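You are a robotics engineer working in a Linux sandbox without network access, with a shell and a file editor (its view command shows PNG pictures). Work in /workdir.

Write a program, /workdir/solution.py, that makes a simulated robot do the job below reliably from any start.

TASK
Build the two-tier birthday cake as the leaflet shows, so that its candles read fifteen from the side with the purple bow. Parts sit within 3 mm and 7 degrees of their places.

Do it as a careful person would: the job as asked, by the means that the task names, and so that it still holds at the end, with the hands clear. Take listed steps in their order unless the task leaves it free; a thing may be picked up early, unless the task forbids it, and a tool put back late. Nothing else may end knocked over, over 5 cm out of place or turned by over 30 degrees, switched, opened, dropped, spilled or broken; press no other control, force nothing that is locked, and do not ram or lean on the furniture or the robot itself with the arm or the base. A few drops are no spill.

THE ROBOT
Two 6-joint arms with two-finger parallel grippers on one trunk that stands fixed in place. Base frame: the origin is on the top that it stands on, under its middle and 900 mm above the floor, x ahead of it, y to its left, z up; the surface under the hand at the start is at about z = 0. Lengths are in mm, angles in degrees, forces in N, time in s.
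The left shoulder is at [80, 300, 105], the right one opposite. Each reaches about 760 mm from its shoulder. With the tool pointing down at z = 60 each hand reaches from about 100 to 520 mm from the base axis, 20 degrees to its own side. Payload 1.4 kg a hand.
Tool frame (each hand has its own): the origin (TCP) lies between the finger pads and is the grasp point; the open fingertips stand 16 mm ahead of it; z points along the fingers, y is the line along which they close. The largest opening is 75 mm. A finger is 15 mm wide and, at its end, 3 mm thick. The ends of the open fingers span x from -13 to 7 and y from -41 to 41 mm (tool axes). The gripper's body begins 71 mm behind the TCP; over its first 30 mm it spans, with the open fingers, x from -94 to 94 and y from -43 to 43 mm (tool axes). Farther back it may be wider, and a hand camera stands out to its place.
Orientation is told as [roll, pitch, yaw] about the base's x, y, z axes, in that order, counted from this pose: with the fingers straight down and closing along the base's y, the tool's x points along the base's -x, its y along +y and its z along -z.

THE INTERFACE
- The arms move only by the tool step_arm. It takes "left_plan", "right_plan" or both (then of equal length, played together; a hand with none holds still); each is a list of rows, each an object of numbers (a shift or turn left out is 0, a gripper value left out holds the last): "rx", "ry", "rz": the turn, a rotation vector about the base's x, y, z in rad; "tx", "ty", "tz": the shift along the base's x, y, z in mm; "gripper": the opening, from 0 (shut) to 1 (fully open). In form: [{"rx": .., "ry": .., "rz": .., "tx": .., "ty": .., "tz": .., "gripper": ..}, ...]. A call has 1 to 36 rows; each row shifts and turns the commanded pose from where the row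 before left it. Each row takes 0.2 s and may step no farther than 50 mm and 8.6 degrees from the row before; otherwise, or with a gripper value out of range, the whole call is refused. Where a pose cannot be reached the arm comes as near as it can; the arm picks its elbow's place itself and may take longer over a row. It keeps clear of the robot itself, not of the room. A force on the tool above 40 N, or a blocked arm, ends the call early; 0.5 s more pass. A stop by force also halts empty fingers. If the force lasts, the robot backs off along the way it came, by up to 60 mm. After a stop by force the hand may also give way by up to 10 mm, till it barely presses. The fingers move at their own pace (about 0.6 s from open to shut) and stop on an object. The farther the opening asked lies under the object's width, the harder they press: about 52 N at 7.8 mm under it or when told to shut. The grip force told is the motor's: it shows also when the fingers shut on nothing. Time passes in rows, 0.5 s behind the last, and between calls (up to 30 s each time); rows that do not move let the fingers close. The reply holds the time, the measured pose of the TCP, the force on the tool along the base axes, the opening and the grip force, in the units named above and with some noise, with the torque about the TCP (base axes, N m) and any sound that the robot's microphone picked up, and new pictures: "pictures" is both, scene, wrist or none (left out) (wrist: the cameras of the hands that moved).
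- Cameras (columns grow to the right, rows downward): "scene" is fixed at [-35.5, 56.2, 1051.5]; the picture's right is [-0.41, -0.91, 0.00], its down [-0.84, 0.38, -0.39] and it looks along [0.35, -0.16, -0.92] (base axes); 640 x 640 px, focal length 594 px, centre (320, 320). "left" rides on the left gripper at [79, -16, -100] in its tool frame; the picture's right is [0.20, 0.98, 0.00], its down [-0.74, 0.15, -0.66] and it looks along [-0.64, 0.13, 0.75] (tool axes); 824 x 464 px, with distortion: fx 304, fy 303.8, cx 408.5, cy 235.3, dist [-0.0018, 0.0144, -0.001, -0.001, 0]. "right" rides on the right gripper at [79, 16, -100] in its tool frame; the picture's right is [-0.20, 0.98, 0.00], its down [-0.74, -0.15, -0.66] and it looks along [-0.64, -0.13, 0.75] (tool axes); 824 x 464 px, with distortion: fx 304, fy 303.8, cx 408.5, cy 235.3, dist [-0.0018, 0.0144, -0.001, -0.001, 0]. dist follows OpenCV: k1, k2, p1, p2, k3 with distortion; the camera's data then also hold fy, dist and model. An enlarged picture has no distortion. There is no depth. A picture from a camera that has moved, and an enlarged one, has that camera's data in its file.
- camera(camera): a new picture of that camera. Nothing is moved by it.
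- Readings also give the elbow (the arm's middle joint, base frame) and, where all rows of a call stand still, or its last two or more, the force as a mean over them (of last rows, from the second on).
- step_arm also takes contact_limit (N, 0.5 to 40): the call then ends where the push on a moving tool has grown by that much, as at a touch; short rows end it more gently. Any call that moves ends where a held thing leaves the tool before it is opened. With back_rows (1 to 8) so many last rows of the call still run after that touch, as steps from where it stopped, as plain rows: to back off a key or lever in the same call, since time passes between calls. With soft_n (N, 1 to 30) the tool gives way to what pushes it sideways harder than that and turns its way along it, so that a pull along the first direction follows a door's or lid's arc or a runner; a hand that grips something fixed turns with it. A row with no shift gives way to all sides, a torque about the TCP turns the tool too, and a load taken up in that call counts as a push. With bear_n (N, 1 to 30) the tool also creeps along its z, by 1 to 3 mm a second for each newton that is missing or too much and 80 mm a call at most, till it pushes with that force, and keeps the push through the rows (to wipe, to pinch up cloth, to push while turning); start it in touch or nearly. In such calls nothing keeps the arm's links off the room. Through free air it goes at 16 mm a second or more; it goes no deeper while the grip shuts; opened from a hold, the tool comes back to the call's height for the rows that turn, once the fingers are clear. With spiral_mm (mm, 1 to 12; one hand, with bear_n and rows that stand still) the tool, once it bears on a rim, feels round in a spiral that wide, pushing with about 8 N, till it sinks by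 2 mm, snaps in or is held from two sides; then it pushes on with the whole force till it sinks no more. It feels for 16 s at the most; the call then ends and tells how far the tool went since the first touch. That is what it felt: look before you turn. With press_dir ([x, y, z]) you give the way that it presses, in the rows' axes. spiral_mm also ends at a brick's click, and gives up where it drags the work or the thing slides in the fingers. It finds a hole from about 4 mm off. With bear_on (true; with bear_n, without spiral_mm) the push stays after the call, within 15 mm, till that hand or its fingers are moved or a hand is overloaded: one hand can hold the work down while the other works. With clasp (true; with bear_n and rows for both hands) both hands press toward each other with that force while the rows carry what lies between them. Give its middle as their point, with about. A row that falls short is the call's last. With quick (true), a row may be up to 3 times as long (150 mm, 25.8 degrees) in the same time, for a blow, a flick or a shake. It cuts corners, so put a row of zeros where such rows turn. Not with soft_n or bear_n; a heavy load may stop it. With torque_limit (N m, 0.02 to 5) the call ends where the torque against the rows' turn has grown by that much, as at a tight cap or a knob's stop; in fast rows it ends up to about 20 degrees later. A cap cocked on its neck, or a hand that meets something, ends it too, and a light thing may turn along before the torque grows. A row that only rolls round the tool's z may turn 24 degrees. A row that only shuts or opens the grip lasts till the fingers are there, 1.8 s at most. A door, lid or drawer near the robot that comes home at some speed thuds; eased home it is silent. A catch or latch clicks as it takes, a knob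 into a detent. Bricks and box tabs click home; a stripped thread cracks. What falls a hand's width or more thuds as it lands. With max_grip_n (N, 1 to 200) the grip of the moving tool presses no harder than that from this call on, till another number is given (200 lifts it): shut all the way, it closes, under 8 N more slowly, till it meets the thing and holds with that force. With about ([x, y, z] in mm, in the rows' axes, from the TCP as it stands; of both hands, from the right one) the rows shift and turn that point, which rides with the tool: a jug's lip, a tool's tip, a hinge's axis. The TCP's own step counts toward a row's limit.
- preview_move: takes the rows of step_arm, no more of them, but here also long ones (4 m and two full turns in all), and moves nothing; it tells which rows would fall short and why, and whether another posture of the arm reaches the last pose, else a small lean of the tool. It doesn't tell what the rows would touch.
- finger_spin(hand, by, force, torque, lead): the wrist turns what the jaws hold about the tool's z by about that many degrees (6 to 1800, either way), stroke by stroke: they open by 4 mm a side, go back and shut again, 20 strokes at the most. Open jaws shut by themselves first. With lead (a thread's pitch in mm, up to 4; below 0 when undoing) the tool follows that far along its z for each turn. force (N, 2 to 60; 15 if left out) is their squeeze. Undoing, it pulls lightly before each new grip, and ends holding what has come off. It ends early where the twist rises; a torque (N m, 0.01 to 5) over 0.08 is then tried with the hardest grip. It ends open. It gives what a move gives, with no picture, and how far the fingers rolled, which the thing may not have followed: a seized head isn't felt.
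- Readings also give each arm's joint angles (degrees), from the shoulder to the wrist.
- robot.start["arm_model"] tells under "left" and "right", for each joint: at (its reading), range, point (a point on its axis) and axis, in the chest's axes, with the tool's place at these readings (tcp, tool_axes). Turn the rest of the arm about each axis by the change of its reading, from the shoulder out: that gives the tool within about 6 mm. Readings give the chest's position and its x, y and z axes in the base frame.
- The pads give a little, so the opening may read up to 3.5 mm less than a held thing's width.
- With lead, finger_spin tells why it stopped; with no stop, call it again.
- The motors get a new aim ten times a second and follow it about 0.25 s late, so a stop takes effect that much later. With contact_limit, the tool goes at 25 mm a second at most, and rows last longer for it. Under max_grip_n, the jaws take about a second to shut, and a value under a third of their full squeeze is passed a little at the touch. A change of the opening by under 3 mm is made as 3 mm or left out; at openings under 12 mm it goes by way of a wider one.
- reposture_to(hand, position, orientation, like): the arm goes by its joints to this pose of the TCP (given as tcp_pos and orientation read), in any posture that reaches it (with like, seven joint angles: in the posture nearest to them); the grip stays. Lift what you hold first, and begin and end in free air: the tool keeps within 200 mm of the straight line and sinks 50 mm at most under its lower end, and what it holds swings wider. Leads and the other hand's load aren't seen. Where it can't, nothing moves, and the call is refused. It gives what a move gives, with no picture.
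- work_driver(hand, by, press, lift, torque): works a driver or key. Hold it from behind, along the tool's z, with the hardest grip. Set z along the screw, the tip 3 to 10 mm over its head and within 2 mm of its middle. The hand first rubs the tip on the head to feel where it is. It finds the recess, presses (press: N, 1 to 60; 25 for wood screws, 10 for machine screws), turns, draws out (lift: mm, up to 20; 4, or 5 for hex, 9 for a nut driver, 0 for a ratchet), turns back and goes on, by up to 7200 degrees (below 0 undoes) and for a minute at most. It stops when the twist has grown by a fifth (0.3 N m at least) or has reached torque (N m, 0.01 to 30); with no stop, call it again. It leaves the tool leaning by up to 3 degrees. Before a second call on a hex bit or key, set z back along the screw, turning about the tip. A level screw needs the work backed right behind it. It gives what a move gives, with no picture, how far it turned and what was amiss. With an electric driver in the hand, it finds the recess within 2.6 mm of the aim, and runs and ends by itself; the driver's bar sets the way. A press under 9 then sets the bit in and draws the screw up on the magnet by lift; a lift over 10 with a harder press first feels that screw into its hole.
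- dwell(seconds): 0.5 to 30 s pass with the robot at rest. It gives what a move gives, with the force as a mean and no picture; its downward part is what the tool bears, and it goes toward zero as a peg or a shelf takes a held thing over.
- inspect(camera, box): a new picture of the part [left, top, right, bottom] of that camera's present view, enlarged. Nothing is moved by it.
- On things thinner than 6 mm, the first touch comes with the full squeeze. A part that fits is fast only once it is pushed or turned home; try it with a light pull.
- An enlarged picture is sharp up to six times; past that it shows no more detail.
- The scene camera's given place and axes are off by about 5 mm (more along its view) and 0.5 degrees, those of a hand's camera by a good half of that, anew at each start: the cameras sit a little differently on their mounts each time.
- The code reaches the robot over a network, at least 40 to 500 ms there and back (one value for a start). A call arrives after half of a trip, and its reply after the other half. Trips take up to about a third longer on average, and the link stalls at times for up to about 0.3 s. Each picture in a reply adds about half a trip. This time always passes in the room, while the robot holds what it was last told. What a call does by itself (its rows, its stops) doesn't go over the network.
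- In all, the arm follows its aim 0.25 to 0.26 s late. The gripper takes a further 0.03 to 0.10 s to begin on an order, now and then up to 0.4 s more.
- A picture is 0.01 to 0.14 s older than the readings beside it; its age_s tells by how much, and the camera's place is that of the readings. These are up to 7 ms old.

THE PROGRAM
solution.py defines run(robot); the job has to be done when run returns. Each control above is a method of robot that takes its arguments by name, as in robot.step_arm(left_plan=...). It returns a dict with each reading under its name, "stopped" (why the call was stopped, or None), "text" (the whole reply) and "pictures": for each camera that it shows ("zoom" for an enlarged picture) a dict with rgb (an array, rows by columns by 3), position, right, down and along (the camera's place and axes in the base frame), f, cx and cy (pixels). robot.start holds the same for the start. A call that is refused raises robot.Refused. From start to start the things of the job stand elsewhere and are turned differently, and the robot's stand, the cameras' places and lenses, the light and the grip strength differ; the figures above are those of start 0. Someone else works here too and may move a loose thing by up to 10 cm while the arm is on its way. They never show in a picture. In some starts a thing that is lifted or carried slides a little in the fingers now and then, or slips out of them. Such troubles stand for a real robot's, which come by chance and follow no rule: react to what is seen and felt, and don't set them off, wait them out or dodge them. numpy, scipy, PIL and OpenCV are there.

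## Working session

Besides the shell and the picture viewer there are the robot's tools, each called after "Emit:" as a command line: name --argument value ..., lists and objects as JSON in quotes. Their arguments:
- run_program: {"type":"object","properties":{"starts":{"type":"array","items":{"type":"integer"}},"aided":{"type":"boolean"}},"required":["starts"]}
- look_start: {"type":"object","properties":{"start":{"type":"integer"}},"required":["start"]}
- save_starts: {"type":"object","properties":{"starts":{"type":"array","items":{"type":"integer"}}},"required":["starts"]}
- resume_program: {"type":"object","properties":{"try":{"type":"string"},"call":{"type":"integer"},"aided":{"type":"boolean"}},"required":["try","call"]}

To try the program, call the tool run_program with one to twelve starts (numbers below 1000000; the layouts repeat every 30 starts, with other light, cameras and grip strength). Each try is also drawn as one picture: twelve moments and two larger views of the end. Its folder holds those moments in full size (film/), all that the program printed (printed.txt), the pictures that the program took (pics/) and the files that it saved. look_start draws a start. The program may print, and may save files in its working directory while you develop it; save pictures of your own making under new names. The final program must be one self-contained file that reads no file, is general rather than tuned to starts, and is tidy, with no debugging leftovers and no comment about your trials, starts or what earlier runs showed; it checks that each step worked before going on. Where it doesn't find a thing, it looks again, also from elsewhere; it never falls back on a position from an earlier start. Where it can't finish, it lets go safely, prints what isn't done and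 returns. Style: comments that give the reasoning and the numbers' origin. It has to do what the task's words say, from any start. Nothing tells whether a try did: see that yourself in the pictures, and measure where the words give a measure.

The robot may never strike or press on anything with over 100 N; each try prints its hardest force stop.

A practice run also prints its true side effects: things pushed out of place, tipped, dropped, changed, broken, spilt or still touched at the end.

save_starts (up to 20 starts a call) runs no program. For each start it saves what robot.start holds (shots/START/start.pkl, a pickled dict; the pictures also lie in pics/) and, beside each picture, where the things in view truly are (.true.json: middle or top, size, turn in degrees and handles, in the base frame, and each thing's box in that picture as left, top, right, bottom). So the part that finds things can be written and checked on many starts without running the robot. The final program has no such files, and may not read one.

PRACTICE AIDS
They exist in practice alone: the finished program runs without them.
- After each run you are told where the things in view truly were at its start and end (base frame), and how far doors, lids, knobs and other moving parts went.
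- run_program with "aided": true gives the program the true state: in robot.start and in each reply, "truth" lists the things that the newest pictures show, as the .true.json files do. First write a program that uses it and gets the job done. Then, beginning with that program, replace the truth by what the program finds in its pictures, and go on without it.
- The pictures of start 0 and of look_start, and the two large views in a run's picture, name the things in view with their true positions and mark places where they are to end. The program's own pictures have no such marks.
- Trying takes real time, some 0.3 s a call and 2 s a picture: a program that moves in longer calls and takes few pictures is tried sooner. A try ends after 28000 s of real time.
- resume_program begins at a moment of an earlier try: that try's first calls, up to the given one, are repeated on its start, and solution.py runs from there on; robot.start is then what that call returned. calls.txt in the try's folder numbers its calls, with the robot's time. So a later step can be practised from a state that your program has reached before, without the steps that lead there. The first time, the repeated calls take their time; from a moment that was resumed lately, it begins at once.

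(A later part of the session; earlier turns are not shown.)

```bash
cd /workdir && cat src/g_put.py src/h_job.py
```

```text
# ---------------------------------------------------------------- fitting a part into its seat

# How far a part's tip may miss and still be led in: the hole's half width less the tip's.
CATCH = {PILLAR: 4.5, SMALL_CAKE: 2.2, CROWN: 2.2, **dict.fromkeys(ROSES.values(), 3), **dict.fromkeys(CANDLES.values(), 2)}


class Fitting:
    """The way of a held part into its seat, watched by both cameras."""

    def __init__(self, eyes, plan, base, local):
        """The seat is the pose `local` on the thing `base`."""
        self.eyes, self.world, self.base, self.local = eyes, eyes.world, base, local
        self.thing, self.hand, self.arm = plan.thing, plan.hand, eyes.rig.arms[plan.hand]
        self.depth, self.catch, self.name = SINKS[plan.thing.shape], CATCH[plan.thing.shape], plan.thing.shape.name
        self.planned, self.turn = plan.thing.T, plan.grip @ plan.thing.T     # the turn it goes in with
        self.sides = []          # the places from which the other camera has looked
        # The small cake hides most of the large one, so the pillars serve as landmarks too.
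        self.marks = [base] + self.world.named(PILLAR) * (plan.thing.shape is SMALL_CAKE)

    @property
    def seat(self):
        return self.base.T @ self.local

    def tool(self, height, aside=(0, 0)):
        """The tool's pose with the part so far above its seat."""
        return shifted(self.seat, (*aside, height)) @ self.turn @ inv(self.thing.T)

    def height(self):
        return self.world.where(self.thing)[2, 3] - self.seat[2, 3]

    def way(self):
        """Readings on the way down, and on the way out without the part."""
        tools = [self.tool(self.depth + 18), self.tool(self.depth / 2), self.tool(0), self.tool(0) @ pose((0, 0, -BACK))]
        return self.world.readings_for(self.hand, np.array(tools), self.arm.load)

    def rise_to(self, height):
        self.arm.slide(shifted(self.arm.tool, (height - self.height()) * UP))

    def change_side(self):
        """Takes the other camera to a new side of the seat, out of this arm's way; tells whether it got there."""
        sweep = [self.world.arm_solids(self.hand, ArmState(q, 0, self.arm.state.width + LET_GO)) for q in self.way()]
        points = np.vstack([self.thing.shape.skin, np.outer(np.linspace(-4, self.depth / 2, 20), UP)])
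        before = self.sides + [apply(self.tool(0), CAMERA[self.hand][None, :3, 3])[0]]
        moved = self.eyes.view_from(OTHER[self.hand], apply(shifted(self.seat, (self.depth + 6) * UP), points),
                                    before, sweep, [self.thing], rise=(10, 42))
        self.sides.append((self.world.tool(OTHER[self.hand]) @ CAMERA[OTHER[self.hand]])[:3, 3])
        return moved

    def gauge(self, spread_, wide=True):
        return self.eyes.gauge(self.thing, [OTHER[self.hand], self.hand], spread_, *self.marks, wide=wide)

    def sight(self, spread_, sides):
        """Measures the part, from so many more sides if need be, till its tip is known to a quarter of the catch."""
        seen = self.gauge(spread_)
        for _ in range(sides):
            if seen and self.world.tip_doubt(self.thing, self.base) < self.catch / 4 or not self.change_side():
                break
            seen = self.gauge((0.1, 0.2))
        if not seen:
            raise Setback(f"the {self.name} cannot be made out above its place")
        space = Space(self.world, self.hand, [self.thing], [])
        if (np.linalg.norm(to_twist(inv(self.planned) @ self.thing.T)[3:]) > 12 * DEG
                or space.gap(self.way(), self.arm.state.width + LET_GO).min() < GRAZE - 2):
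            raise Setback(f"the {self.name} sits otherwise in the fingers than was planned for")

    def run(self):
        """Ends with the part ready to be let go; after a setback it is held well above its seat."""
        self.eyes.rig.go(self.hand, self.way()[0])
        self.change_side()
        self.sight((2.5, 5), 2)
        try:
            self.perch() if self.thing.shape is SMALL_CAKE else self.plug()
        except Setback:
            self.rise_to(max(self.depth + 18, self.height()))
            raise

    def plug(self):
        """Pokes the part into its hole. If the measured spot is missed twice, spots round it are tried."""
        spread_ = (0.3, 0.6)
        for aside in np.vstack([np.zeros((2, 2)), circle(0.8 * self.catch, 0, n=5)[[0, 2, 4, 1, 3], :2]]):
            self.arm.slide(self.tool(self.depth + 6, aside))
            self.sight(spread_, 2 * (len(self.sides) < 5))
            self.arm.poke(self.tool(self.depth, aside), self.thing.T[:3, 3], 20, self.catch / 3)
            if self.sink():
                return
            self.rise_to(self.depth + 5)
            spread_ = (1, 2.5)
        self.world.shunned[self.hand].append(self.arm.state.q)
        raise Setback(f"the {self.name} does not find its way in")

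    def sink(self):
        """Lowers the part as far as it goes; tells whether that is far enough for it to drop home."""
        enough = max(self.depth - 12, 3.5)
        # Short steps keep the push under 7 N, should the part stand on the hole's rim.
        while self.depth - 3 > (before := self.height()) > 1:
            self.arm.slide(self.tool(max(before - (6 if before > self.depth - 8 else 10), -3)), step=4)
            if self.height() > before - 2:
                break
        # The hand also sinks when the part slides between the fingers.
        if self.height() > enough or not self.gauge((2, 3), wide=False) or self.height() > enough:
            return False
        if self.height() > 1.5:
            self.rise_to(max(self.height() - 10, -4))
        return True

    def perch(self):
        """Stands the small cake on the pillars' heads.

        Squeezed, its pegs stand some 5 mm inside their holes along the fingers' line, and spring into
        them when it is let go. That evens out 2 mm along this line, but nothing across it.
        """
        pegs = np.array([(x, y, 0) for x, y in PILLAR_HOLES])
        # What is good enough grows with each try, from half of the catch to all of it.
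        for within in np.linspace(0.55, 1, 6) * self.catch:
            self.arm.slide(self.tool(self.depth + 6))
            self.sight((0.5, 1), 2 * (len(self.sides) < 4))
            self.arm.poke(self.tool(self.depth), self.thing.T[:3, 3], 45, self.catch / 3)
            seen = self.gauge((0.7, 1), wide=False)
            misses = (apply(self.world.where(self.thing), pegs) - apply(self.seat, pegs)) * (1, 1, 0)
            line = unit(self.arm.tool[:3, 1] * (1, 1, 0))
            misses -= line * np.clip(misses.mean(0) @ line, -2, 2)
            if seen and np.linalg.norm(misses, axis=1).max() < within and self.height() < self.depth + 2.5:
                return
            self.rise_to(self.depth + 5)
        raise Setback(f"the {self.name} cannot be stood true on the pillars")
# ---------------------------------------------------------------- the job

TRIES = 12           # for each place


class Place:
    """Where a part belongs: at a pose in the frame of one of the cakes, in a step of the leaflet."""

    def __init__(self, step, shape, base, *position):
        self.step, self.shape, self.base, self.local = step, shape, base, pose(position)
        self.thing = None


class Job:
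    def __init__(self, robot):
        self.rig = Rig(robot)
        self.world, self.arms, self.eyes = self.rig.world, self.rig.arms, Lookout(self.rig)
        self.aim = None          # the place that the part in hand is meant for
        self.places = [
            *(Place(2, PILLAR, BIG_CAKE, x, y, BIG_TOP - 32) for x, y in PILLAR_HOLES),
            *(Place(3, ROSES[name], BIG_CAKE, x, y, BIG_TOP - 24) for name, holes in ROSE_HOLES.items() for x, y in holes),
            Place(4, SMALL_CAKE, BIG_CAKE, 0, 0, BIG_TOP + 62 - SMALL_PEG),
            Place(5, CROWN, SMALL_CAKE, 0, 0, SMALL_TOP),
            *(Place(6, CANDLES[name], SMALL_CAKE, x, y, SMALL_TOP - CANDLE_PEG) for name, (x, y) in SLOTS.items())]

    def base(self, place):
        return self.world.named(place.base)[0]

    def seat(self, place):
        return self.base(place).T @ place.local

    def sits(self, place, thing):
        """Whether a part is measured to be in a place: the task's limits, and half a mm for the measuring."""
        off = inv(self.seat(place) @ thing.shape.middle) @ self.world.where(thing) @ thing.shape.middle
        turn = angle_between(off[:3, 2], UP) if thing.shape.round else np.linalg.norm(to_twist(off)[3:])
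        return np.linalg.norm(off[:2, 3]) < 3.5 and abs(off[2, 3]) < 3 and turn < 7 * DEG

    def loose(self, shape):
        return [t for t in self.world.named(shape) if t not in [place.thing for place in self.places]]

    # -- gripping

    def take(self, plan):
        """Grips a part where it lies, or from the other hand."""
        thing, hand, giver, arm = plan.thing, plan.hand, plan.thing.hand, self.arms[plan.hand]

        def tool(back):
            return self.world.where(thing) @ plan.grip @ pose((0, 0, -back))

        self.rig.go(hand, self.world.readings_for(hand, tool(BACK)), plan.width + SPARE, ask=giver is None)
        outside = arm.tool
        try:
            for back in (BACK / 2, 0):
                self.confirm(plan, first=back > 0)
                arm.slide(tool(back), plan.width + SPARE)
                arm.settle(tool(back), np.zeros(3), np.diag([1, 1, 0.7, 25, 25, 25]), 2.5 if back else 1.5, 3)
            arm.shut(gently=thing.shape is SMALL_CAKE)
            if not (arm.holds() and plan.width - 7 < arm.state.width < plan.width + 6):
                self.world.shunned[hand].append(arm.state.q)
                raise Astray(thing, f"the fingers missed the {thing.shape.name}")
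        except Setback:
            arm.open_to(plan.width + SPARE)
            arm.slide(outside)
            raise
        self.world.hand_to(thing, hand)
        if giver:
            self.withdraw(giver)
        else:
            arm.slide(shifted(arm.tool, lift_height(thing.shape, self.world.where(thing)) * UP))
        self.gauge(thing)

    def confirm(self, plan, first):
        """Checks from close by that a part is as the plan has it, and that the grip still has room."""
        thing = plan.thing
        if thing.hand:
            self.eyes.gauge(thing, [plan.hand, thing.hand][:1 + first], (0.7, 2) if first else (0.2, 0.5))
            return
        before = thing.T
        if self.eyes.look(plan.hand, thing)[0] < (FITS_WELL if first and not thing.sought else FITS):
            raise Astray(thing, f"the {thing.shape.name} is not as it was")
        space, tools = Space(self.world, plan.hand, [thing], []), np.array([before, thing.T]) @ plan.grip
        was, now = space.gap(space.joints(tools), plan.width + SPARE)
        if now < min(was, 0) - 3:
            raise Setback(f"the {thing.shape.name} calls for another grip")

    def gauge(self, thing):
        """Makes sure of a part's pose in the hand; where the hand's own camera cannot, the other helps."""
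        hand, eyes, colours = thing.hand, [], set(thing.shape.samples)
        if self.eyes.gauge(thing, [hand], (1.5, 4)) >= colours:
            return
        for _ in range(3):
            eyes.append(self.world.camera(self.rig.views[-1 - bool(eyes)])[:3, 3])
            seen = self.eyes.view_from(OTHER[hand], apply(self.world.where(thing), thing.shape.skin), eyes, without=[thing], rise=(5, 60))
            found = self.eyes.gauge(thing, [OTHER[hand]] * seen + [hand], (1.5, 4))
            # Where the other hand does not get to, what could be checked has to do for now.
            if found >= colours or found and not seen:
                return
        if found:
            return
        self.lay_down(thing)
        raise Astray(thing, f"the {thing.shape.name} could not be made out in the hand")

    def withdraw(self, hand):
        """Eases the arm, so that it does not spring, opens the fingers and backs them out."""
        arm = self.arms[hand]
        arm.shift_joints(np.zeros(6))
        arm.open_to(arm.state.width + LET_GO + 2)
        arm.slide(arm.tool @ pose((0, 0, -BACK)))

    def let_go(self, thing):
        hand = thing.hand
        self.world.hand_to(thing, None)
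        self.withdraw(hand)

    def set_down(self, thing, T):
        hand, arm = thing.hand, self.arms[thing.hand]
        self.rig.go(hand, self.world.readings_for(hand, shifted(T, 26 * UP) @ inv(thing.T), arm.load))
        self.eyes.gauge(thing, [hand], (1, 2))
        for height in (12, -2):
            arm.slide(shifted(T, height * UP) @ inv(thing.T), step=5)
            arm.settle(shifted(T, height * UP) @ inv(thing.T), thing.T[:3, 3], np.diag([1, 1, 0.1, 40, 40, 40]), 2.5, 3 * (height > 0))
        self.let_go(thing)
        self.world.reset(thing, T, (3, 3, 1, 1, 1, 4))
        self.eyes.look(hand, thing)

    def lay_down(self, thing):
        """Frees the hand: the small cake goes back where it stood, any other part onto the bare table."""
        T = thing.stood if thing.shape is SMALL_CAKE else resting_place(self.world, thing)
        if T is None:
            raise Setback(f"no room to lay the {thing.shape.name} down")
        self.set_down(thing, T)

    # -- placing

    def put(self, plan, place):
        """Fits a held part into its seat, lets it go, and checks that it sits."""
        thing, hand, base = plan.thing, plan.hand, self.base(place)
        Fitting(self.eyes, plan, base, place.local).run()
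        self.let_go(thing)
        # Let go, the part drops home and rights itself; the small cake may also stay up on the pillars.
        T = self.seat(place) @ pose(R=rot(2, to_twist(inv(self.seat(place)) @ thing.T)[5] * thing.shape.round))
        if thing.shape is SMALL_CAKE:
            self.world.reset(thing, shifted(T, 3 * UP), (1.5, 1.5, 4, 3, 3, 2))
        else:
            self.world.reset(thing, T, (1, 1, 3, 2, 2, 2))
        shares = [self.eyes.look(camera, base, thing)[1] for camera in (OTHER[hand], hand)]
        if not any(share >= FITS for share in shares):
            raise Astray(thing, f"the {thing.shape.name} is not seen in its place")
        if not self.sits(place, thing):
            # One view tells little of depth, and taking a part out again has its own risks.
            self.world.loosen(thing, (2, 3))
            self.eyes.look_round([thing], 3, rise=(15, 50))
        if not self.sits(place, thing):
            raise Setback(f"the {thing.shape.name} does not sit right")

    def carry(self, thing, place):
        """Gets a held part into its place, from hand to hand if need be."""
        for _ in range(5):
            plan = plan_held(self.world, thing, self.seat(place))
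            if plan.cost == np.inf:
                break
            if plan.at is None:
                return self.put(plan, place)
            self.rig.go(thing.hand, self.world.readings_for(thing.hand, plan.at @ inv(thing.T)))
            self.take(plan)
        self.lay_down(thing)
        raise Astray(thing, f"the {thing.shape.name} could not be got to its place with that grip")

    def hardest_first(self, places):
        """A place that its neighbours would make hard to reach is filled before them."""
        def cost(place):
            others = [p.shape.solids.at(self.seat(p)) for p in places if p is not place]
            return min(place_costs(self.world, hand, place.shape, Grips.of(place.shape), self.seat(place), others).min()
                       for hand in HANDS)

        return sorted(places, key=cost, reverse=True) if len(places) > 1 else places

    def fetch(self, places):
        """Picks up a part for one of these places."""
        known = [place for place in self.hardest_first(places) if self.loose(place.shape)]
        if not known:
            return self.eyes.seek_everywhere()
        options = []
        for bold, place in itertools.product((False, True), known):
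            options.append((plan_pick(self.world, self.loose(place.shape), self.seat(place), bold), place))
            if options[-1][0].cost < 5 * HANDOVER_COST:
                break
        plan, place = min(options, key=lambda option: option[0].cost)
        if plan.cost == np.inf:
            self.world.shunned = {hand: [] for hand in HANDS}
            raise Astray(self.loose(place.shape)[0], f"no grip suits the {place.shape.name}")
        if plan.thing.score < SURE and not plan.thing.sought:
            return self.eyes.seek(plan.thing)
        self.aim, plan.thing.stood = place, plan.thing.T
        self.take(plan)
        if plan.at is not None:
            self.set_down(plan.thing, plan.at)

    def fill(self, places):
        """One attempt to fill one of these places, from whatever state the last one left."""
        held = [t for t in self.world.things if t.hand]
        if not held:
            self.fetch(places)
        for thing in [t for t in self.world.things if t.hand]:
            self.carry(thing, self.aim)

    def recover(self, setback):
        """Makes the model true again after a setback."""
        lost = [setback.thing] if isinstance(setback, Astray) and not setback.thing.hand else []
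        for thing in [t for t in self.world.things if t.hand]:
            self.arms[thing.hand].send(np.zeros((3, 6)))
            if not self.arms[thing.hand].holds():
                self.world.hand_to(thing, None)
                lost.append(thing)
        for thing in lost:
            self.eyes.seek(thing)

    def open_places(self):
        """The places still to be filled in the first unfinished step of the leaflet."""
        for step in sorted({place.step for place in self.places}):
            places = [place for place in self.places if place.step == step]
            for place in places:
                if place.thing not in self.world.things:
                    place.thing = next((t for t in self.loose(place.shape) if not t.hand and self.sits(place, t)), None)
                    if place.thing:
                        self.world.shunned = {hand: [] for hand in HANDS}
            if not all(place.thing for place in places):
                return [place for place in places if not place.thing]
        return []

    def review(self):
        """Looks at the finished cake from several sides. A part that no view finds in its place is sought anew."""
        places = [place for place in self.places if place.shape is not PILLAR]
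        for place in places:
            self.world.loosen(place.thing, (1, 2))
        shares = self.eyes.look_round([place.thing for place in places], 4, distance=(230, 330), rise=(10, 45))
        for place, seen in zip(places, np.transpose(shares)):
            if (seen < FITS).sum() > 1 and not (seen >= FITS).any() or not self.sits(place, place.thing):
                raise Astray(place.thing, f"the {place.shape.name} has not stayed in its place")

    def build(self):
        """Works through the leaflet; tells whether all is done."""
        tries = collections.Counter()
        while True:
            places = self.open_places()
            state = sum(place.thing is not None for place in self.places)
            tries[state] += 1
            if tries[state] > TRIES:
                return False
            try:
                if not places:
                    self.review()
                    return True
                self.fill(places)
            except Setback as setback:
                print(setback)
                with contextlib.suppress(Setback):
                    self.recover(setback)

    def stand_clear(self):
        for thing in [t for t in self.world.things if t.hand] * 3:
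            with contextlib.suppress(Setback):
                if thing.hand:
                    self.lay_down(thing)
        self.rig.stand_back()


def run(robot):
    job = Job(robot)
    try:
        job.eyes.survey()
    except Setback as setback:
        print(f"Nothing is built: {setback}.")
        return
    done = job.build()
    job.stand_clear()
    missing = [place.shape.name for place in job.places if place.thing not in job.world.things]
    print("The cake is built." if done else f"Not done: {', '.join(missing) or 'the last check'}.")
```

```bash
cd /workdir && cat src/g_look.py && cat exp/tail.py exp/noroses.py
```

```text
# ---------------------------------------------------------------- looking

# Postures (degrees) that show the table from many sides and with all joints well turned, so that
# the arms' errors can be told apart. They and the ways between them keep the hand above the
# height of the cakes, and away from the far side, where tall things stand.
SURVEY = {
    "right": [(26, -2, 106, 78, -65, 22), (43, 8, 80, 74, -19, 98), (14, -31, 110, 75, -52, 100), (-5, -48, 120, 78, -48, 61),
              (34, -37, 99, 76, 26, -49), (-9, -42, 79, 72, 39, -110), (-48, -5, 77, 72, -3, -109), (-10, -16, 83, 79, 54, -56)],
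    "left": [(-33, -46, 122, 79, 73, -42), (-34, -39, 82, 80, 56, -96), (-10, -13, 92, 81, 31, -88), (-16, -14, 67, 60, 5, -106),
             (21, 14, 48, 77, 5, -111), (-38, 14, 65, 79, -14, 6), (-40, -6, 61, 78, -32, 71), (-21, -20, 53, 68, 20, 110),
             (-10, 8, 74, 80, -46, 94), (13, 1, 91, 75, -42, 100), (3, -26, 91, 79, -59, 55)]}
PARTS = [*CANDLES.values(), *2 * list(ROSES.values()), *4 * [PILLAR], CROWN]
UNSEEN = Solids.of(box((150, 760), (-700, 700), (0, 112)))      # where parts may stand that are not yet found
FITS, FITS_WELL = 0.55, 0.68      # shares of an outline found: true poses reach the first, wrong ones seldom the second
ASTRAY = 135         # how far from its last place a part is sought first: it may have been moved by 100 mm


def rate(thing, fits):
    """How well a thing fits in some views, at best as well as its worst colour; and the colours seen."""
    found = {colour: max(lines.found.get(colour, -1) for _, lines in fits) for colour in thing.shape.samples if fits}
    found = {colour: share for colour, share in found.items() if share >= 0}
    return (min(np.mean([lines.share for _, lines in fits]), *found.values()) if found else 0), set(found)


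class Lookout:
    """Takes the pictures that keep the world's model true."""

    def __init__(self, rig):
        self.rig, self.world = rig, rig.world
        self.cake, self.ghosts = None, []

    def look(self, hand, *things):
        """Takes a picture and learns from it. Gives the share of each thing's outline found; nan if out of sight."""
        view = self.rig.picture(hand)
        for landmark in [self.cake, *self.world.named(*BOARDS.values())]:
            if landmark not in things:
                self.world.measure(view, landmark, need=0.65)
        fits = [self.world.measure(view, thing, need=FITS) for thing in things]
        return [np.nan if lines is None else lines.share for lines in fits]

    def view_from(self, hand, points, seen_from=(), extra=(), without=(), **options):
        """Moves a hand's camera to where it sees the points; tells whether it got there."""
        if any(t.hand == hand for t in self.world.things):
            return False
        other = self.world.arm_solids(OTHER[hand], self.world.arms[OTHER[hand]])
        blockers = Solids.join(self.world.solids(without) + [other] + [s for s in extra if s is not UNSEEN])
        for q in viewpoint(self.rig.space(hand, extra), points, seen_from, blockers=blockers, **options)[:3]:
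            with contextlib.suppress(Setback):
                self.rig.go(hand, q, 10, extra, ask=False)
                return True
        return False

    def survey(self):
        """Finds the big things and the arms' errors, then the bow and the parts."""
        def visit(hand, q, width=2):
            arm = self.rig.arms[hand]
            # A posture that is not quite reached gives as good a view.
            with contextlib.suppress(Setback):
                arm.follow(arm.path_along([np.linspace(arm.state.q, q, 60)]), width)

        for hand in HANDS:
            # The fingers stay open on the way up: a part may be standing between them.
            visit(hand, HOME, None)
            self.rig.picture(hand)
            visit(hand, PARKS[hand][0])
        for attempt in range(2):
            for hand, postures in SURVEY.items():
                visit(hand, HOME)
                # A second round raises the shoulder, which gives other views and only more clearance.
                for q in np.array(postures) * DEG - np.array([0, 8, 0, 0, 0, 0]) * DEG * attempt:
                    visit(hand, q)
                    self.rig.picture(hand)
                visit(hand, HOME)
                visit(hand, PARKS[hand][0])
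            self.cake = find_landmarks(self.world, self.rig.views)
            if self.cake:
                break
        else:
            raise Setback("the large cake is not to be seen")
        find_bottle(self.world, self.rig.views)
        find_small_cake(self.world, self.rig.views, (100, -620, 0), (520, 200, 24))
        self.find_bow()
        self.cover((110, -620), (400, -100), 3)
        self.cover((150, -50), (690, 500), 3)
        self.find_missing(*TABLE)

    def cover(self, low, high, most, distance=(260, 400)):
        """Takes pictures of those places in a box that fewer than four views show, `most` at most."""
        points = np.stack(np.meshgrid(np.arange(low[0], high[0], 25), np.arange(low[1], high[1], 25), 24.0), -1).reshape(-1, 3)
        points[np.linalg.norm(points[:, :2] - self.cake.T[:2, 3], axis=1) < 100, 2] += BIG_TOP - 10
        points = points[Solids.join(self.world.solids() + [ROOM]).gap(points, 0) > 8]
        near = np.linalg.norm(points[:, None] - points, axis=-1) < 130
        eyes, seen, lack = [], [], np.full(len(points), 4.0)

        def count(view):
            camera = self.world.camera(view)
            eyes.append(camera[:3, 3])
            seen.append(view.shows(view.pixels(apply(inv(camera), points))) & ~self.world.blockers(view).hide(eyes[-1], points))
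            np.maximum(lack - seen[-1], 0, out=lack)

        for view in self.rig.views:
            count(view)
        for _ in range(most):
            if (near @ lack ** 2).max(initial=0) < 30:
                return
            which = near[(near @ lack ** 2).argmax()] & (lack > 0)
            before = [eye for eye, shown in zip(eyes, seen) if shown[which].mean() > 0.5]
            for hand in HANDS[::1 if points[which, 1].mean() > -60 else -1]:
                self.rig.make_way(OTHER[hand], extra=[UNSEEN])
                if self.view_from(hand, points[which], before, [UNSEEN], distance=distance, rise=(35, 80)):
                    self.look(hand)
                    count(self.rig.views[-1])
                    which &= ~seen[-1]
                    break
            # What stays hidden must not use up all the pictures.
            lack[which] = np.maximum(lack[which] - 1, 0)

    def find_bow(self):
        """Turns the large cake's frame so that its x axis points at the bow."""
        for attempt in range(7):
            shares, seen = bow_shares(self.world, self.rig.views, self.cake)
            open_ = (shares > 0.05) | (seen < 0.6)
            if shares.max() > 0.4 or open_.sum() == 1:
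                side = shares.argmax() if shares.max() > 0.4 else open_.argmax()
                self.world.reset(self.cake, self.cake.T @ pose(R=rot(2, side * np.pi / 2)), (0.7, 0.7, 0.2, 0.1, 0.1, 0.4))
                return
            # Of the sides that may have it, the one nearest to the robot is the easiest to see.
            sides = [self.cake.T @ pose(R=rot(2, k * np.pi / 2)) for k in np.flatnonzero(open_ | ~open_.any())]
            side = sorted(sides, key=lambda T: T[0, 0])[attempt // 2 % len(sides)]
            hand = "left" if side[1, 0] > -0.5 else "right"
            if self.view_from(hand, apply(side, BOW * (1.03, 1.03, 1)), extra=[UNSEEN], facing=side[:3, 0], rise=(30, 65)):
                self.look(hand)
        raise Setback("the bow is not to be seen")

    def find_missing(self, low, high):
        """Looks in the present views for all parts that the model lacks, within a box."""
        known = list(self.world.things)
        if not self.world.named(SMALL_CAKE):
            find_small_cake(self.world, self.rig.views, (*low[:2], 0), (*high[:2], 24 if high[2] < 120 else 144))
        wanted = [shape for shape in dict.fromkeys(PARTS) for _ in range(PARTS.count(shape) - len(self.world.named(shape)))]
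        likely = np.array([t.T[:3, :3] for t in self.world.named(BOARDS["right"], SMALL_CAKE)] or [np.eye(3)])
        if wanted:
            find_parts(self.world, self.rig.views, wanted, low, high, likely, self.ghosts)
        return [thing for thing in self.world.things if thing not in known]

    def look_round(self, things, count, measure=True, **options):
        """Takes pictures of things from several sides, with both hands if they get there. Gives the shares."""
        points = np.vstack([apply(self.world.where(t), t.shape.skin[:max(40 // len(things), 8)]) for t in things])
        near, far = HANDS[::1 if points[:, 1].mean() > -60 else -1]
        eyes, shares = [], []
        for hand in (near, near, far, far, near, near):
            if len(eyes) < count:
                with contextlib.suppress(Setback):
                    self.rig.make_way(OTHER[hand])
                if self.view_from(hand, points, eyes, without=things, **options):
                    shares.append(self.look(hand, *things * measure))
                    eyes.append(self.world.camera(self.rig.views[-1])[:3, 3])
        return shares

    def seek(self, thing):
        """Forgets where a part was, and looks for it: right there, then round there, then everywhere."""
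        middle = (self.world.where(thing) @ thing.shape.middle)[:3, 3]
        self.rig.stand_back()
        self.rig.views = []
        self.look_round([thing], 4, False, rise=(25, 65))
        found = [thing]
        for reach in (40, ASTRAY):
            low, high = np.maximum(middle - reach, TABLE[0]), np.minimum(middle + reach, TABLE[1])
            low[2], high[2] = TABLE[0][2], 280 if np.linalg.norm(middle[:2] - self.cake.T[:2, 3]) < 150 else TABLE[1][2]
            if reach == ASTRAY:
                self.cover(low, high, 6, (190, 320))
            for part in found:
                self.world.remove(part)
            found = self.find_missing(low, high)
            for part in found:
                part.sought = True
            if any(part.shape is thing.shape and part.score > SURE for part in found):
                return
        if not any(part.shape is thing.shape for part in found):
            self.ghosts.append(middle)
            self.seek_everywhere()

    def seek_everywhere(self):
        self.rig.stand_back()
        self.rig.views = []
        self.cover(*TABLE, 22)
        self.find_missing(TABLE[0], (*TABLE[1][:2], 112))

    def gauge(self, thing, hands, spread_, *bases, wide=True):
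        """Measures how a held part sits in the fingers, with these hands' cameras.

        Gives the colours that were made out; none if the part was not. wide: it may have swung far.
        """
        world, views = self.world, []
        if not self.rig.arms[thing.hand].holds():
            raise Setback(f"the {thing.shape.name} has slipped out")
        for hand in hands:
            self.look(hand, *bases)
            views.append(self.rig.views[-1])
        if thing.shape is SMALL_CAKE:
            # The whole cake narrows by as much as its 12 mm dowel does between the fingers.
            thing.looks = SMALL_CAKE.squeezed(thing.T[1, :3], min(world.arms[thing.hand].width / 12 + 0.02, 1))
        world.loosen(thing, spread_)
        fits = [(view, lines) for view in views for lines in [world.fit(view, thing)] if lines is not None]
        if wide and rate(thing, fits)[0] < FITS_WELL:
            fits = self.refind(thing, views, fits)
        share, colours = rate(thing, fits)
        if share < FITS:
            return set()
        for view, lines in fits:
            world.measure(view, thing, lines.T, FITS)
        return colours

    def refind(self, thing, views, fits):
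        """Tries other poses for a held part, and moves it to one that fits clearly better. Gives the fits.

        It may have slid, or swung about the line along which the fingers close; a rose's round
        head may have rolled any way.
        """
        world, held, doubt = self.world, thing.T, self.world.P[thing.index].copy()
        poses = [pose(R=rot(1, swing * DEG)) @ held for swing in (0, 20, -20, 45, -45, 70, -70)]
        if thing.shape in ROSES.values():
            head = pose((0, 0, STATIONS[thing.shape][0][0]))
            poses += list(held @ head @ pose(R=frame(spread(60), (0.36, 0.48, 0.8))) @ inv(head))
        best, colours = (max(rate(thing, fits)[0], FITS), None, fits), set(thing.shape.samples)
        for T in poses:
            world.reset(thing, T, (3.5, 9))
            others = line_up(world, views, thing)[1]
            share, seen = rate(thing, others)
            # A pose that hides what would tell against it is no evidence.
            share -= 0.03 if T is poses[0] else 0.15 if seen >= colours else 1
            best = max(best, (share, thing.T, others), key=lambda option: option[0])
        if best[1] is None:
            thing.T, world.P[thing.index], world.P[:, thing.index] = held, doubt, doubt.T
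        else:
            world.reset(thing, best[1], (2, 5))
        return best[2]


# ======================================================== development tail
import os, pickle, time, traceback, builtins, sys
NAMES={'pillar':'white cake pillar','red rose':'red rose pick','yellow rose':'yellow rose pick','crown':'gold crown topper','candle 1':'purple one candle','candle 5':'purple five candle','small cake':'small pink cake','large cake':'large pink cake'}
np.set_printoptions(linewidth=200,suppress=True,precision=2)
class Log:
    def __init__(s,robot): s.r=robot;s.start=robot.start;s.Refused=robot.Refused;s.L=[('start',{},s.slim(robot.start))];s.t=robot.start['time'];s.n0=0;s.truth=[]
    def slim(s,r): return dict(r,pictures={c:{k:v for k,v in p.items() if k!='rgb'} for c,p in r['pictures'].items()})
    def __getattr__(s,n):
        if n.startswith('__'): raise AttributeError(n)
        def f(**k):
            r=getattr(s.r,n)(**k);s.L.append((n,k,s.slim(r)));s.t=r.get('time',s.t)
            if r['pictures']: s.truth=r.get('truth',[]);s.npic=s.__dict__.get('npic',0)+1
            return r
        return f
LOG=None;T_CAP=3000
def print(*a):
    with open('log.txt','a') as f: builtins.print(f'[{len(LOG.L)-1+LOG.n0} t{LOG.t:.0f} c{time.process_time():.0f}]',*a,file=f)
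SHAPES={x.name:x for x in (BIG_CAKE,LEAFLET,*BOARDS.values(),*STATIONS,BOTTLE)}
CLASSES={c.__name__:c for c in (Job,Lookout,Place,Rig,Arm,World,Thing,View,ArmState,Plan,Solids,Lines)}
class Pk(pickle.Pickler):
    def persistent_id(s,o):
        if isinstance(o,Shape): return 'S'+o.name
        if isinstance(o,Log): return 'R'
        if isinstance(o,type) and CLASSES.get(o.__name__) is o: return 'C'+o.__name__
class Un(pickle.Unpickler):
    def persistent_load(s,p): return SHAPES[p[1:]] if p[0]=='S' else CLASSES[p[1:]] if p[0]=='C' else LOG
def dump(o,f):
    with open(f,'wb') as h: Pk(h).dump(o)
def checkpoint(job):
    n=len(LOG.L)-1+LOG.n0;v=job.rig.views;job.rig.views=v[-2:];dump(job,f'ck{n}.pkl');job.rig.views=v;print('checkpoint',n)
_measure=World.measure
SEEN=[]
def measure(self,view,thing,guess=None,need=0.5):
    l=_measure(self,view,thing,guess,need)
    if getattr(view,'verbose',False) and thing.shape.name in NAMES:
        T=self.where(thing,view.arms);c=(T@thing.shape.middle)[:3,3];tt=[t for t in getattr(view,'truth',[]) if t['name']==NAMES[thing.shape.name]];e=''
        if tt:
            t=min(tt,key=lambda t:np.linalg.norm(c-t['centre']));e=f"err {(c-t['centre']).round(1)} tilt {np.arccos(min(1,T[2,2]))/DEG:.0f}/{t['tilt']}"
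        if l is not None and (thing.shape is not BIG_CAKE or l.share<.65):
            print('  see',view.hand[0],thing.shape.name,thing.hand or '',f'{l.share:.2f} n{l.count}/{l.whole} s{l.surprise:.1f}',(l.twist*[1,1,1,57,57,57]).round(1),e)
            if thing.shape is not BIG_CAKE and (l.share<.75 or thing.shape is SMALL_CAKE and (thing.hand or c[2]>150)): save_crop(view,l)
    return l
def save_crop(view,l,size=200):
    lo=l.pixels.min(0);hi=l.pixels.max(0);c=(lo+hi)/2;w=(hi-lo).max()*.65+14;s=size/(2*w)
    M=np.array([[s,0,size/2-s*c[0]],[0,s,size/2-s*c[1]]]);im=cv2.warpAffine(view.rgb,M,(size,size),flags=cv2.INTER_CUBIC)
    for p,t in zip(l.pixels,l.trust):
        a=M@np.r_[p,1];cv2.circle(im,(int(a[0]*16),int(a[1]*16)),13,(0,255,0) if t>.6 else (255,0,255),-1,cv2.LINE_AA,4)
    os.makedirs('crops',exist_ok=True);cv2.imwrite(f'crops/{len(LOG.L)-1+LOG.n0:04d}_{len(os.listdir("crops")):03d}_{view.hand[0]}_{l.share*100:.0f}.jpg',im[...,::-1])
World.measure=measure
_look=Lookout.look
def look(self,hand,*things):
    p=self.rig.picture
    def picture(h):
        v=p(h);v.verbose=True;v.truth=LOG.truth;return v
    self.rig.picture=picture
    try: return _look(self,hand,*things)
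    finally: del self.rig.picture
Lookout.look=look
def traced(owner,name,fmt):
    f=getattr(owner,name) if owner else globals()[name]
    def g(*a,**k):
        t=time.process_time();r=f(*a,**k);print(name,fmt(r,*a),f'({time.process_time()-t:.0f}s)');return r
    setattr(owner,name,g) if owner else globals().__setitem__(name,g)
def leanof(T): return f"lean {np.arccos(np.clip(-T[2,2],-1,1))/DEG:.0f}"
def fplan(p,*a): return f"{p.thing.shape.name} {p.hand} cost {p.cost:.1f} w{p.width:.0f} z{p.grip[2,3]:.0f} {leanof(p.grip)} at {None if p.at is None else p.at[:3,3].round()}" if p.hand else 'none'
traced(None,'plan_pick',lambda p,*a:fplan(p)+(f" from {p.thing.T[:3,3].round()} tilt {np.arccos(p.thing.T[2,2])/DEG:.0f}" if p.hand else ''));traced(None,'plan_held',fplan)
traced(Lookout,'find_missing',lambda r,*a:[(t.shape.name,round(float(t.score),2),(t.T@t.shape.middle)[:3,3].round().astype(int).tolist(),round(np.arccos(np.clip(t.T[2,2],-1,1))/DEG)) for t in r])
traced(Arm,'shut',lambda r,arm,*a:(arm.state.width,arm.squeeze))
traced(Arm,'poke',lambda r,arm,goal,tip,*a:((apply(arm.tool,tip[None])-apply(goal,tip[None]))[0].round(1),LOG.L[-1][2][arm.hand+'_force']))
traced(Lookout,'gauge',lambda r,e,t,h,sp,*b:(''.join(sorted(c[0] for c in r)) or 'FAIL')+(' doubt %.2f'%e.world.tip_doubt(t,b[0]) if b else ''));traced(Lookout,'refind',lambda r,e,t,*a:round(float(rate(t,r)[0]),2));traced(Lookout,'seek',lambda r,e,t:t.shape.name);traced(Fitting,'change_side',lambda r,*a:r)
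_let_go=Job.let_go
def let_go(self,thing):
    print('let go',(inv(self.seat(self.aim))@self.world.where(thing))[:3,3].round(1),LOG.L[-1][2][thing.hand+'_force']);_let_go(self,thing)
Job.let_go=let_go
_sits=Job.sits
def sits(self,place,thing):
    off=inv(self.seat(place)@thing.shape.middle)@self.world.where(thing)@thing.shape.middle;r=_sits(self,place,thing)
    if np.linalg.norm(off[:3,3])<20: print('sits',thing.shape.name,r,off[:3,3].round(1),'tilt %.1f'%(angle_between(off[:3,2],UP)/DEG),'' if thing.shape.round else 'yaw %.1f'%(to_twist(off)[5]/DEG))
    return r
Job.sits=sits
_may=Arm.first_barred
def may(self,path):
    r=_may(self,path)
    if r is not None: print('refused',self.hand,(r/DEG).round(),LOG.L[-1][2]['text'].split('(')[-1][:80])
    return r
Arm.first_barred=may
_fill=Job.fill
def fill(self,*a):
    if LOG.t>T_CAP: raise TimeoutError('time cap')
    checkpoint(self);return _fill(self,*a)
Job.fill=fill
_Sb=Setback.__init__
def sb(self,*a):
    Exception.__init__(self,*a);print('SETBACK',*a)
Setback.__init__=sb
_run=run
def run(robot):
    global LOG
    LOG=Log(robot)
    try:
        if RESUME:
            LOG.n0=RESUME[1];job=Un(open(f'/workdir/runs/{RESUME[0]}/ck{RESUME[1]}.pkl','rb')).load();print('done',job.build());job.stand_clear()
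        else: _run(LOG)
    except Exception: print(traceback.format_exc());builtins.print(traceback.format_exc()[-300:])
    finally:
        pickle.dump(LOG.L,open('log.pkl','wb'))
        t=open('log.txt').read();builtins.print(t.split('\n')[-2][:100],'| setbacks',t.count('SETBACK'))

T_CAP=1300
_init=Job.__init__
def init(self,robot):
    _init(self,robot);self.places=[p for p in self.places if p.step!=3]
Job.__init__=init
```

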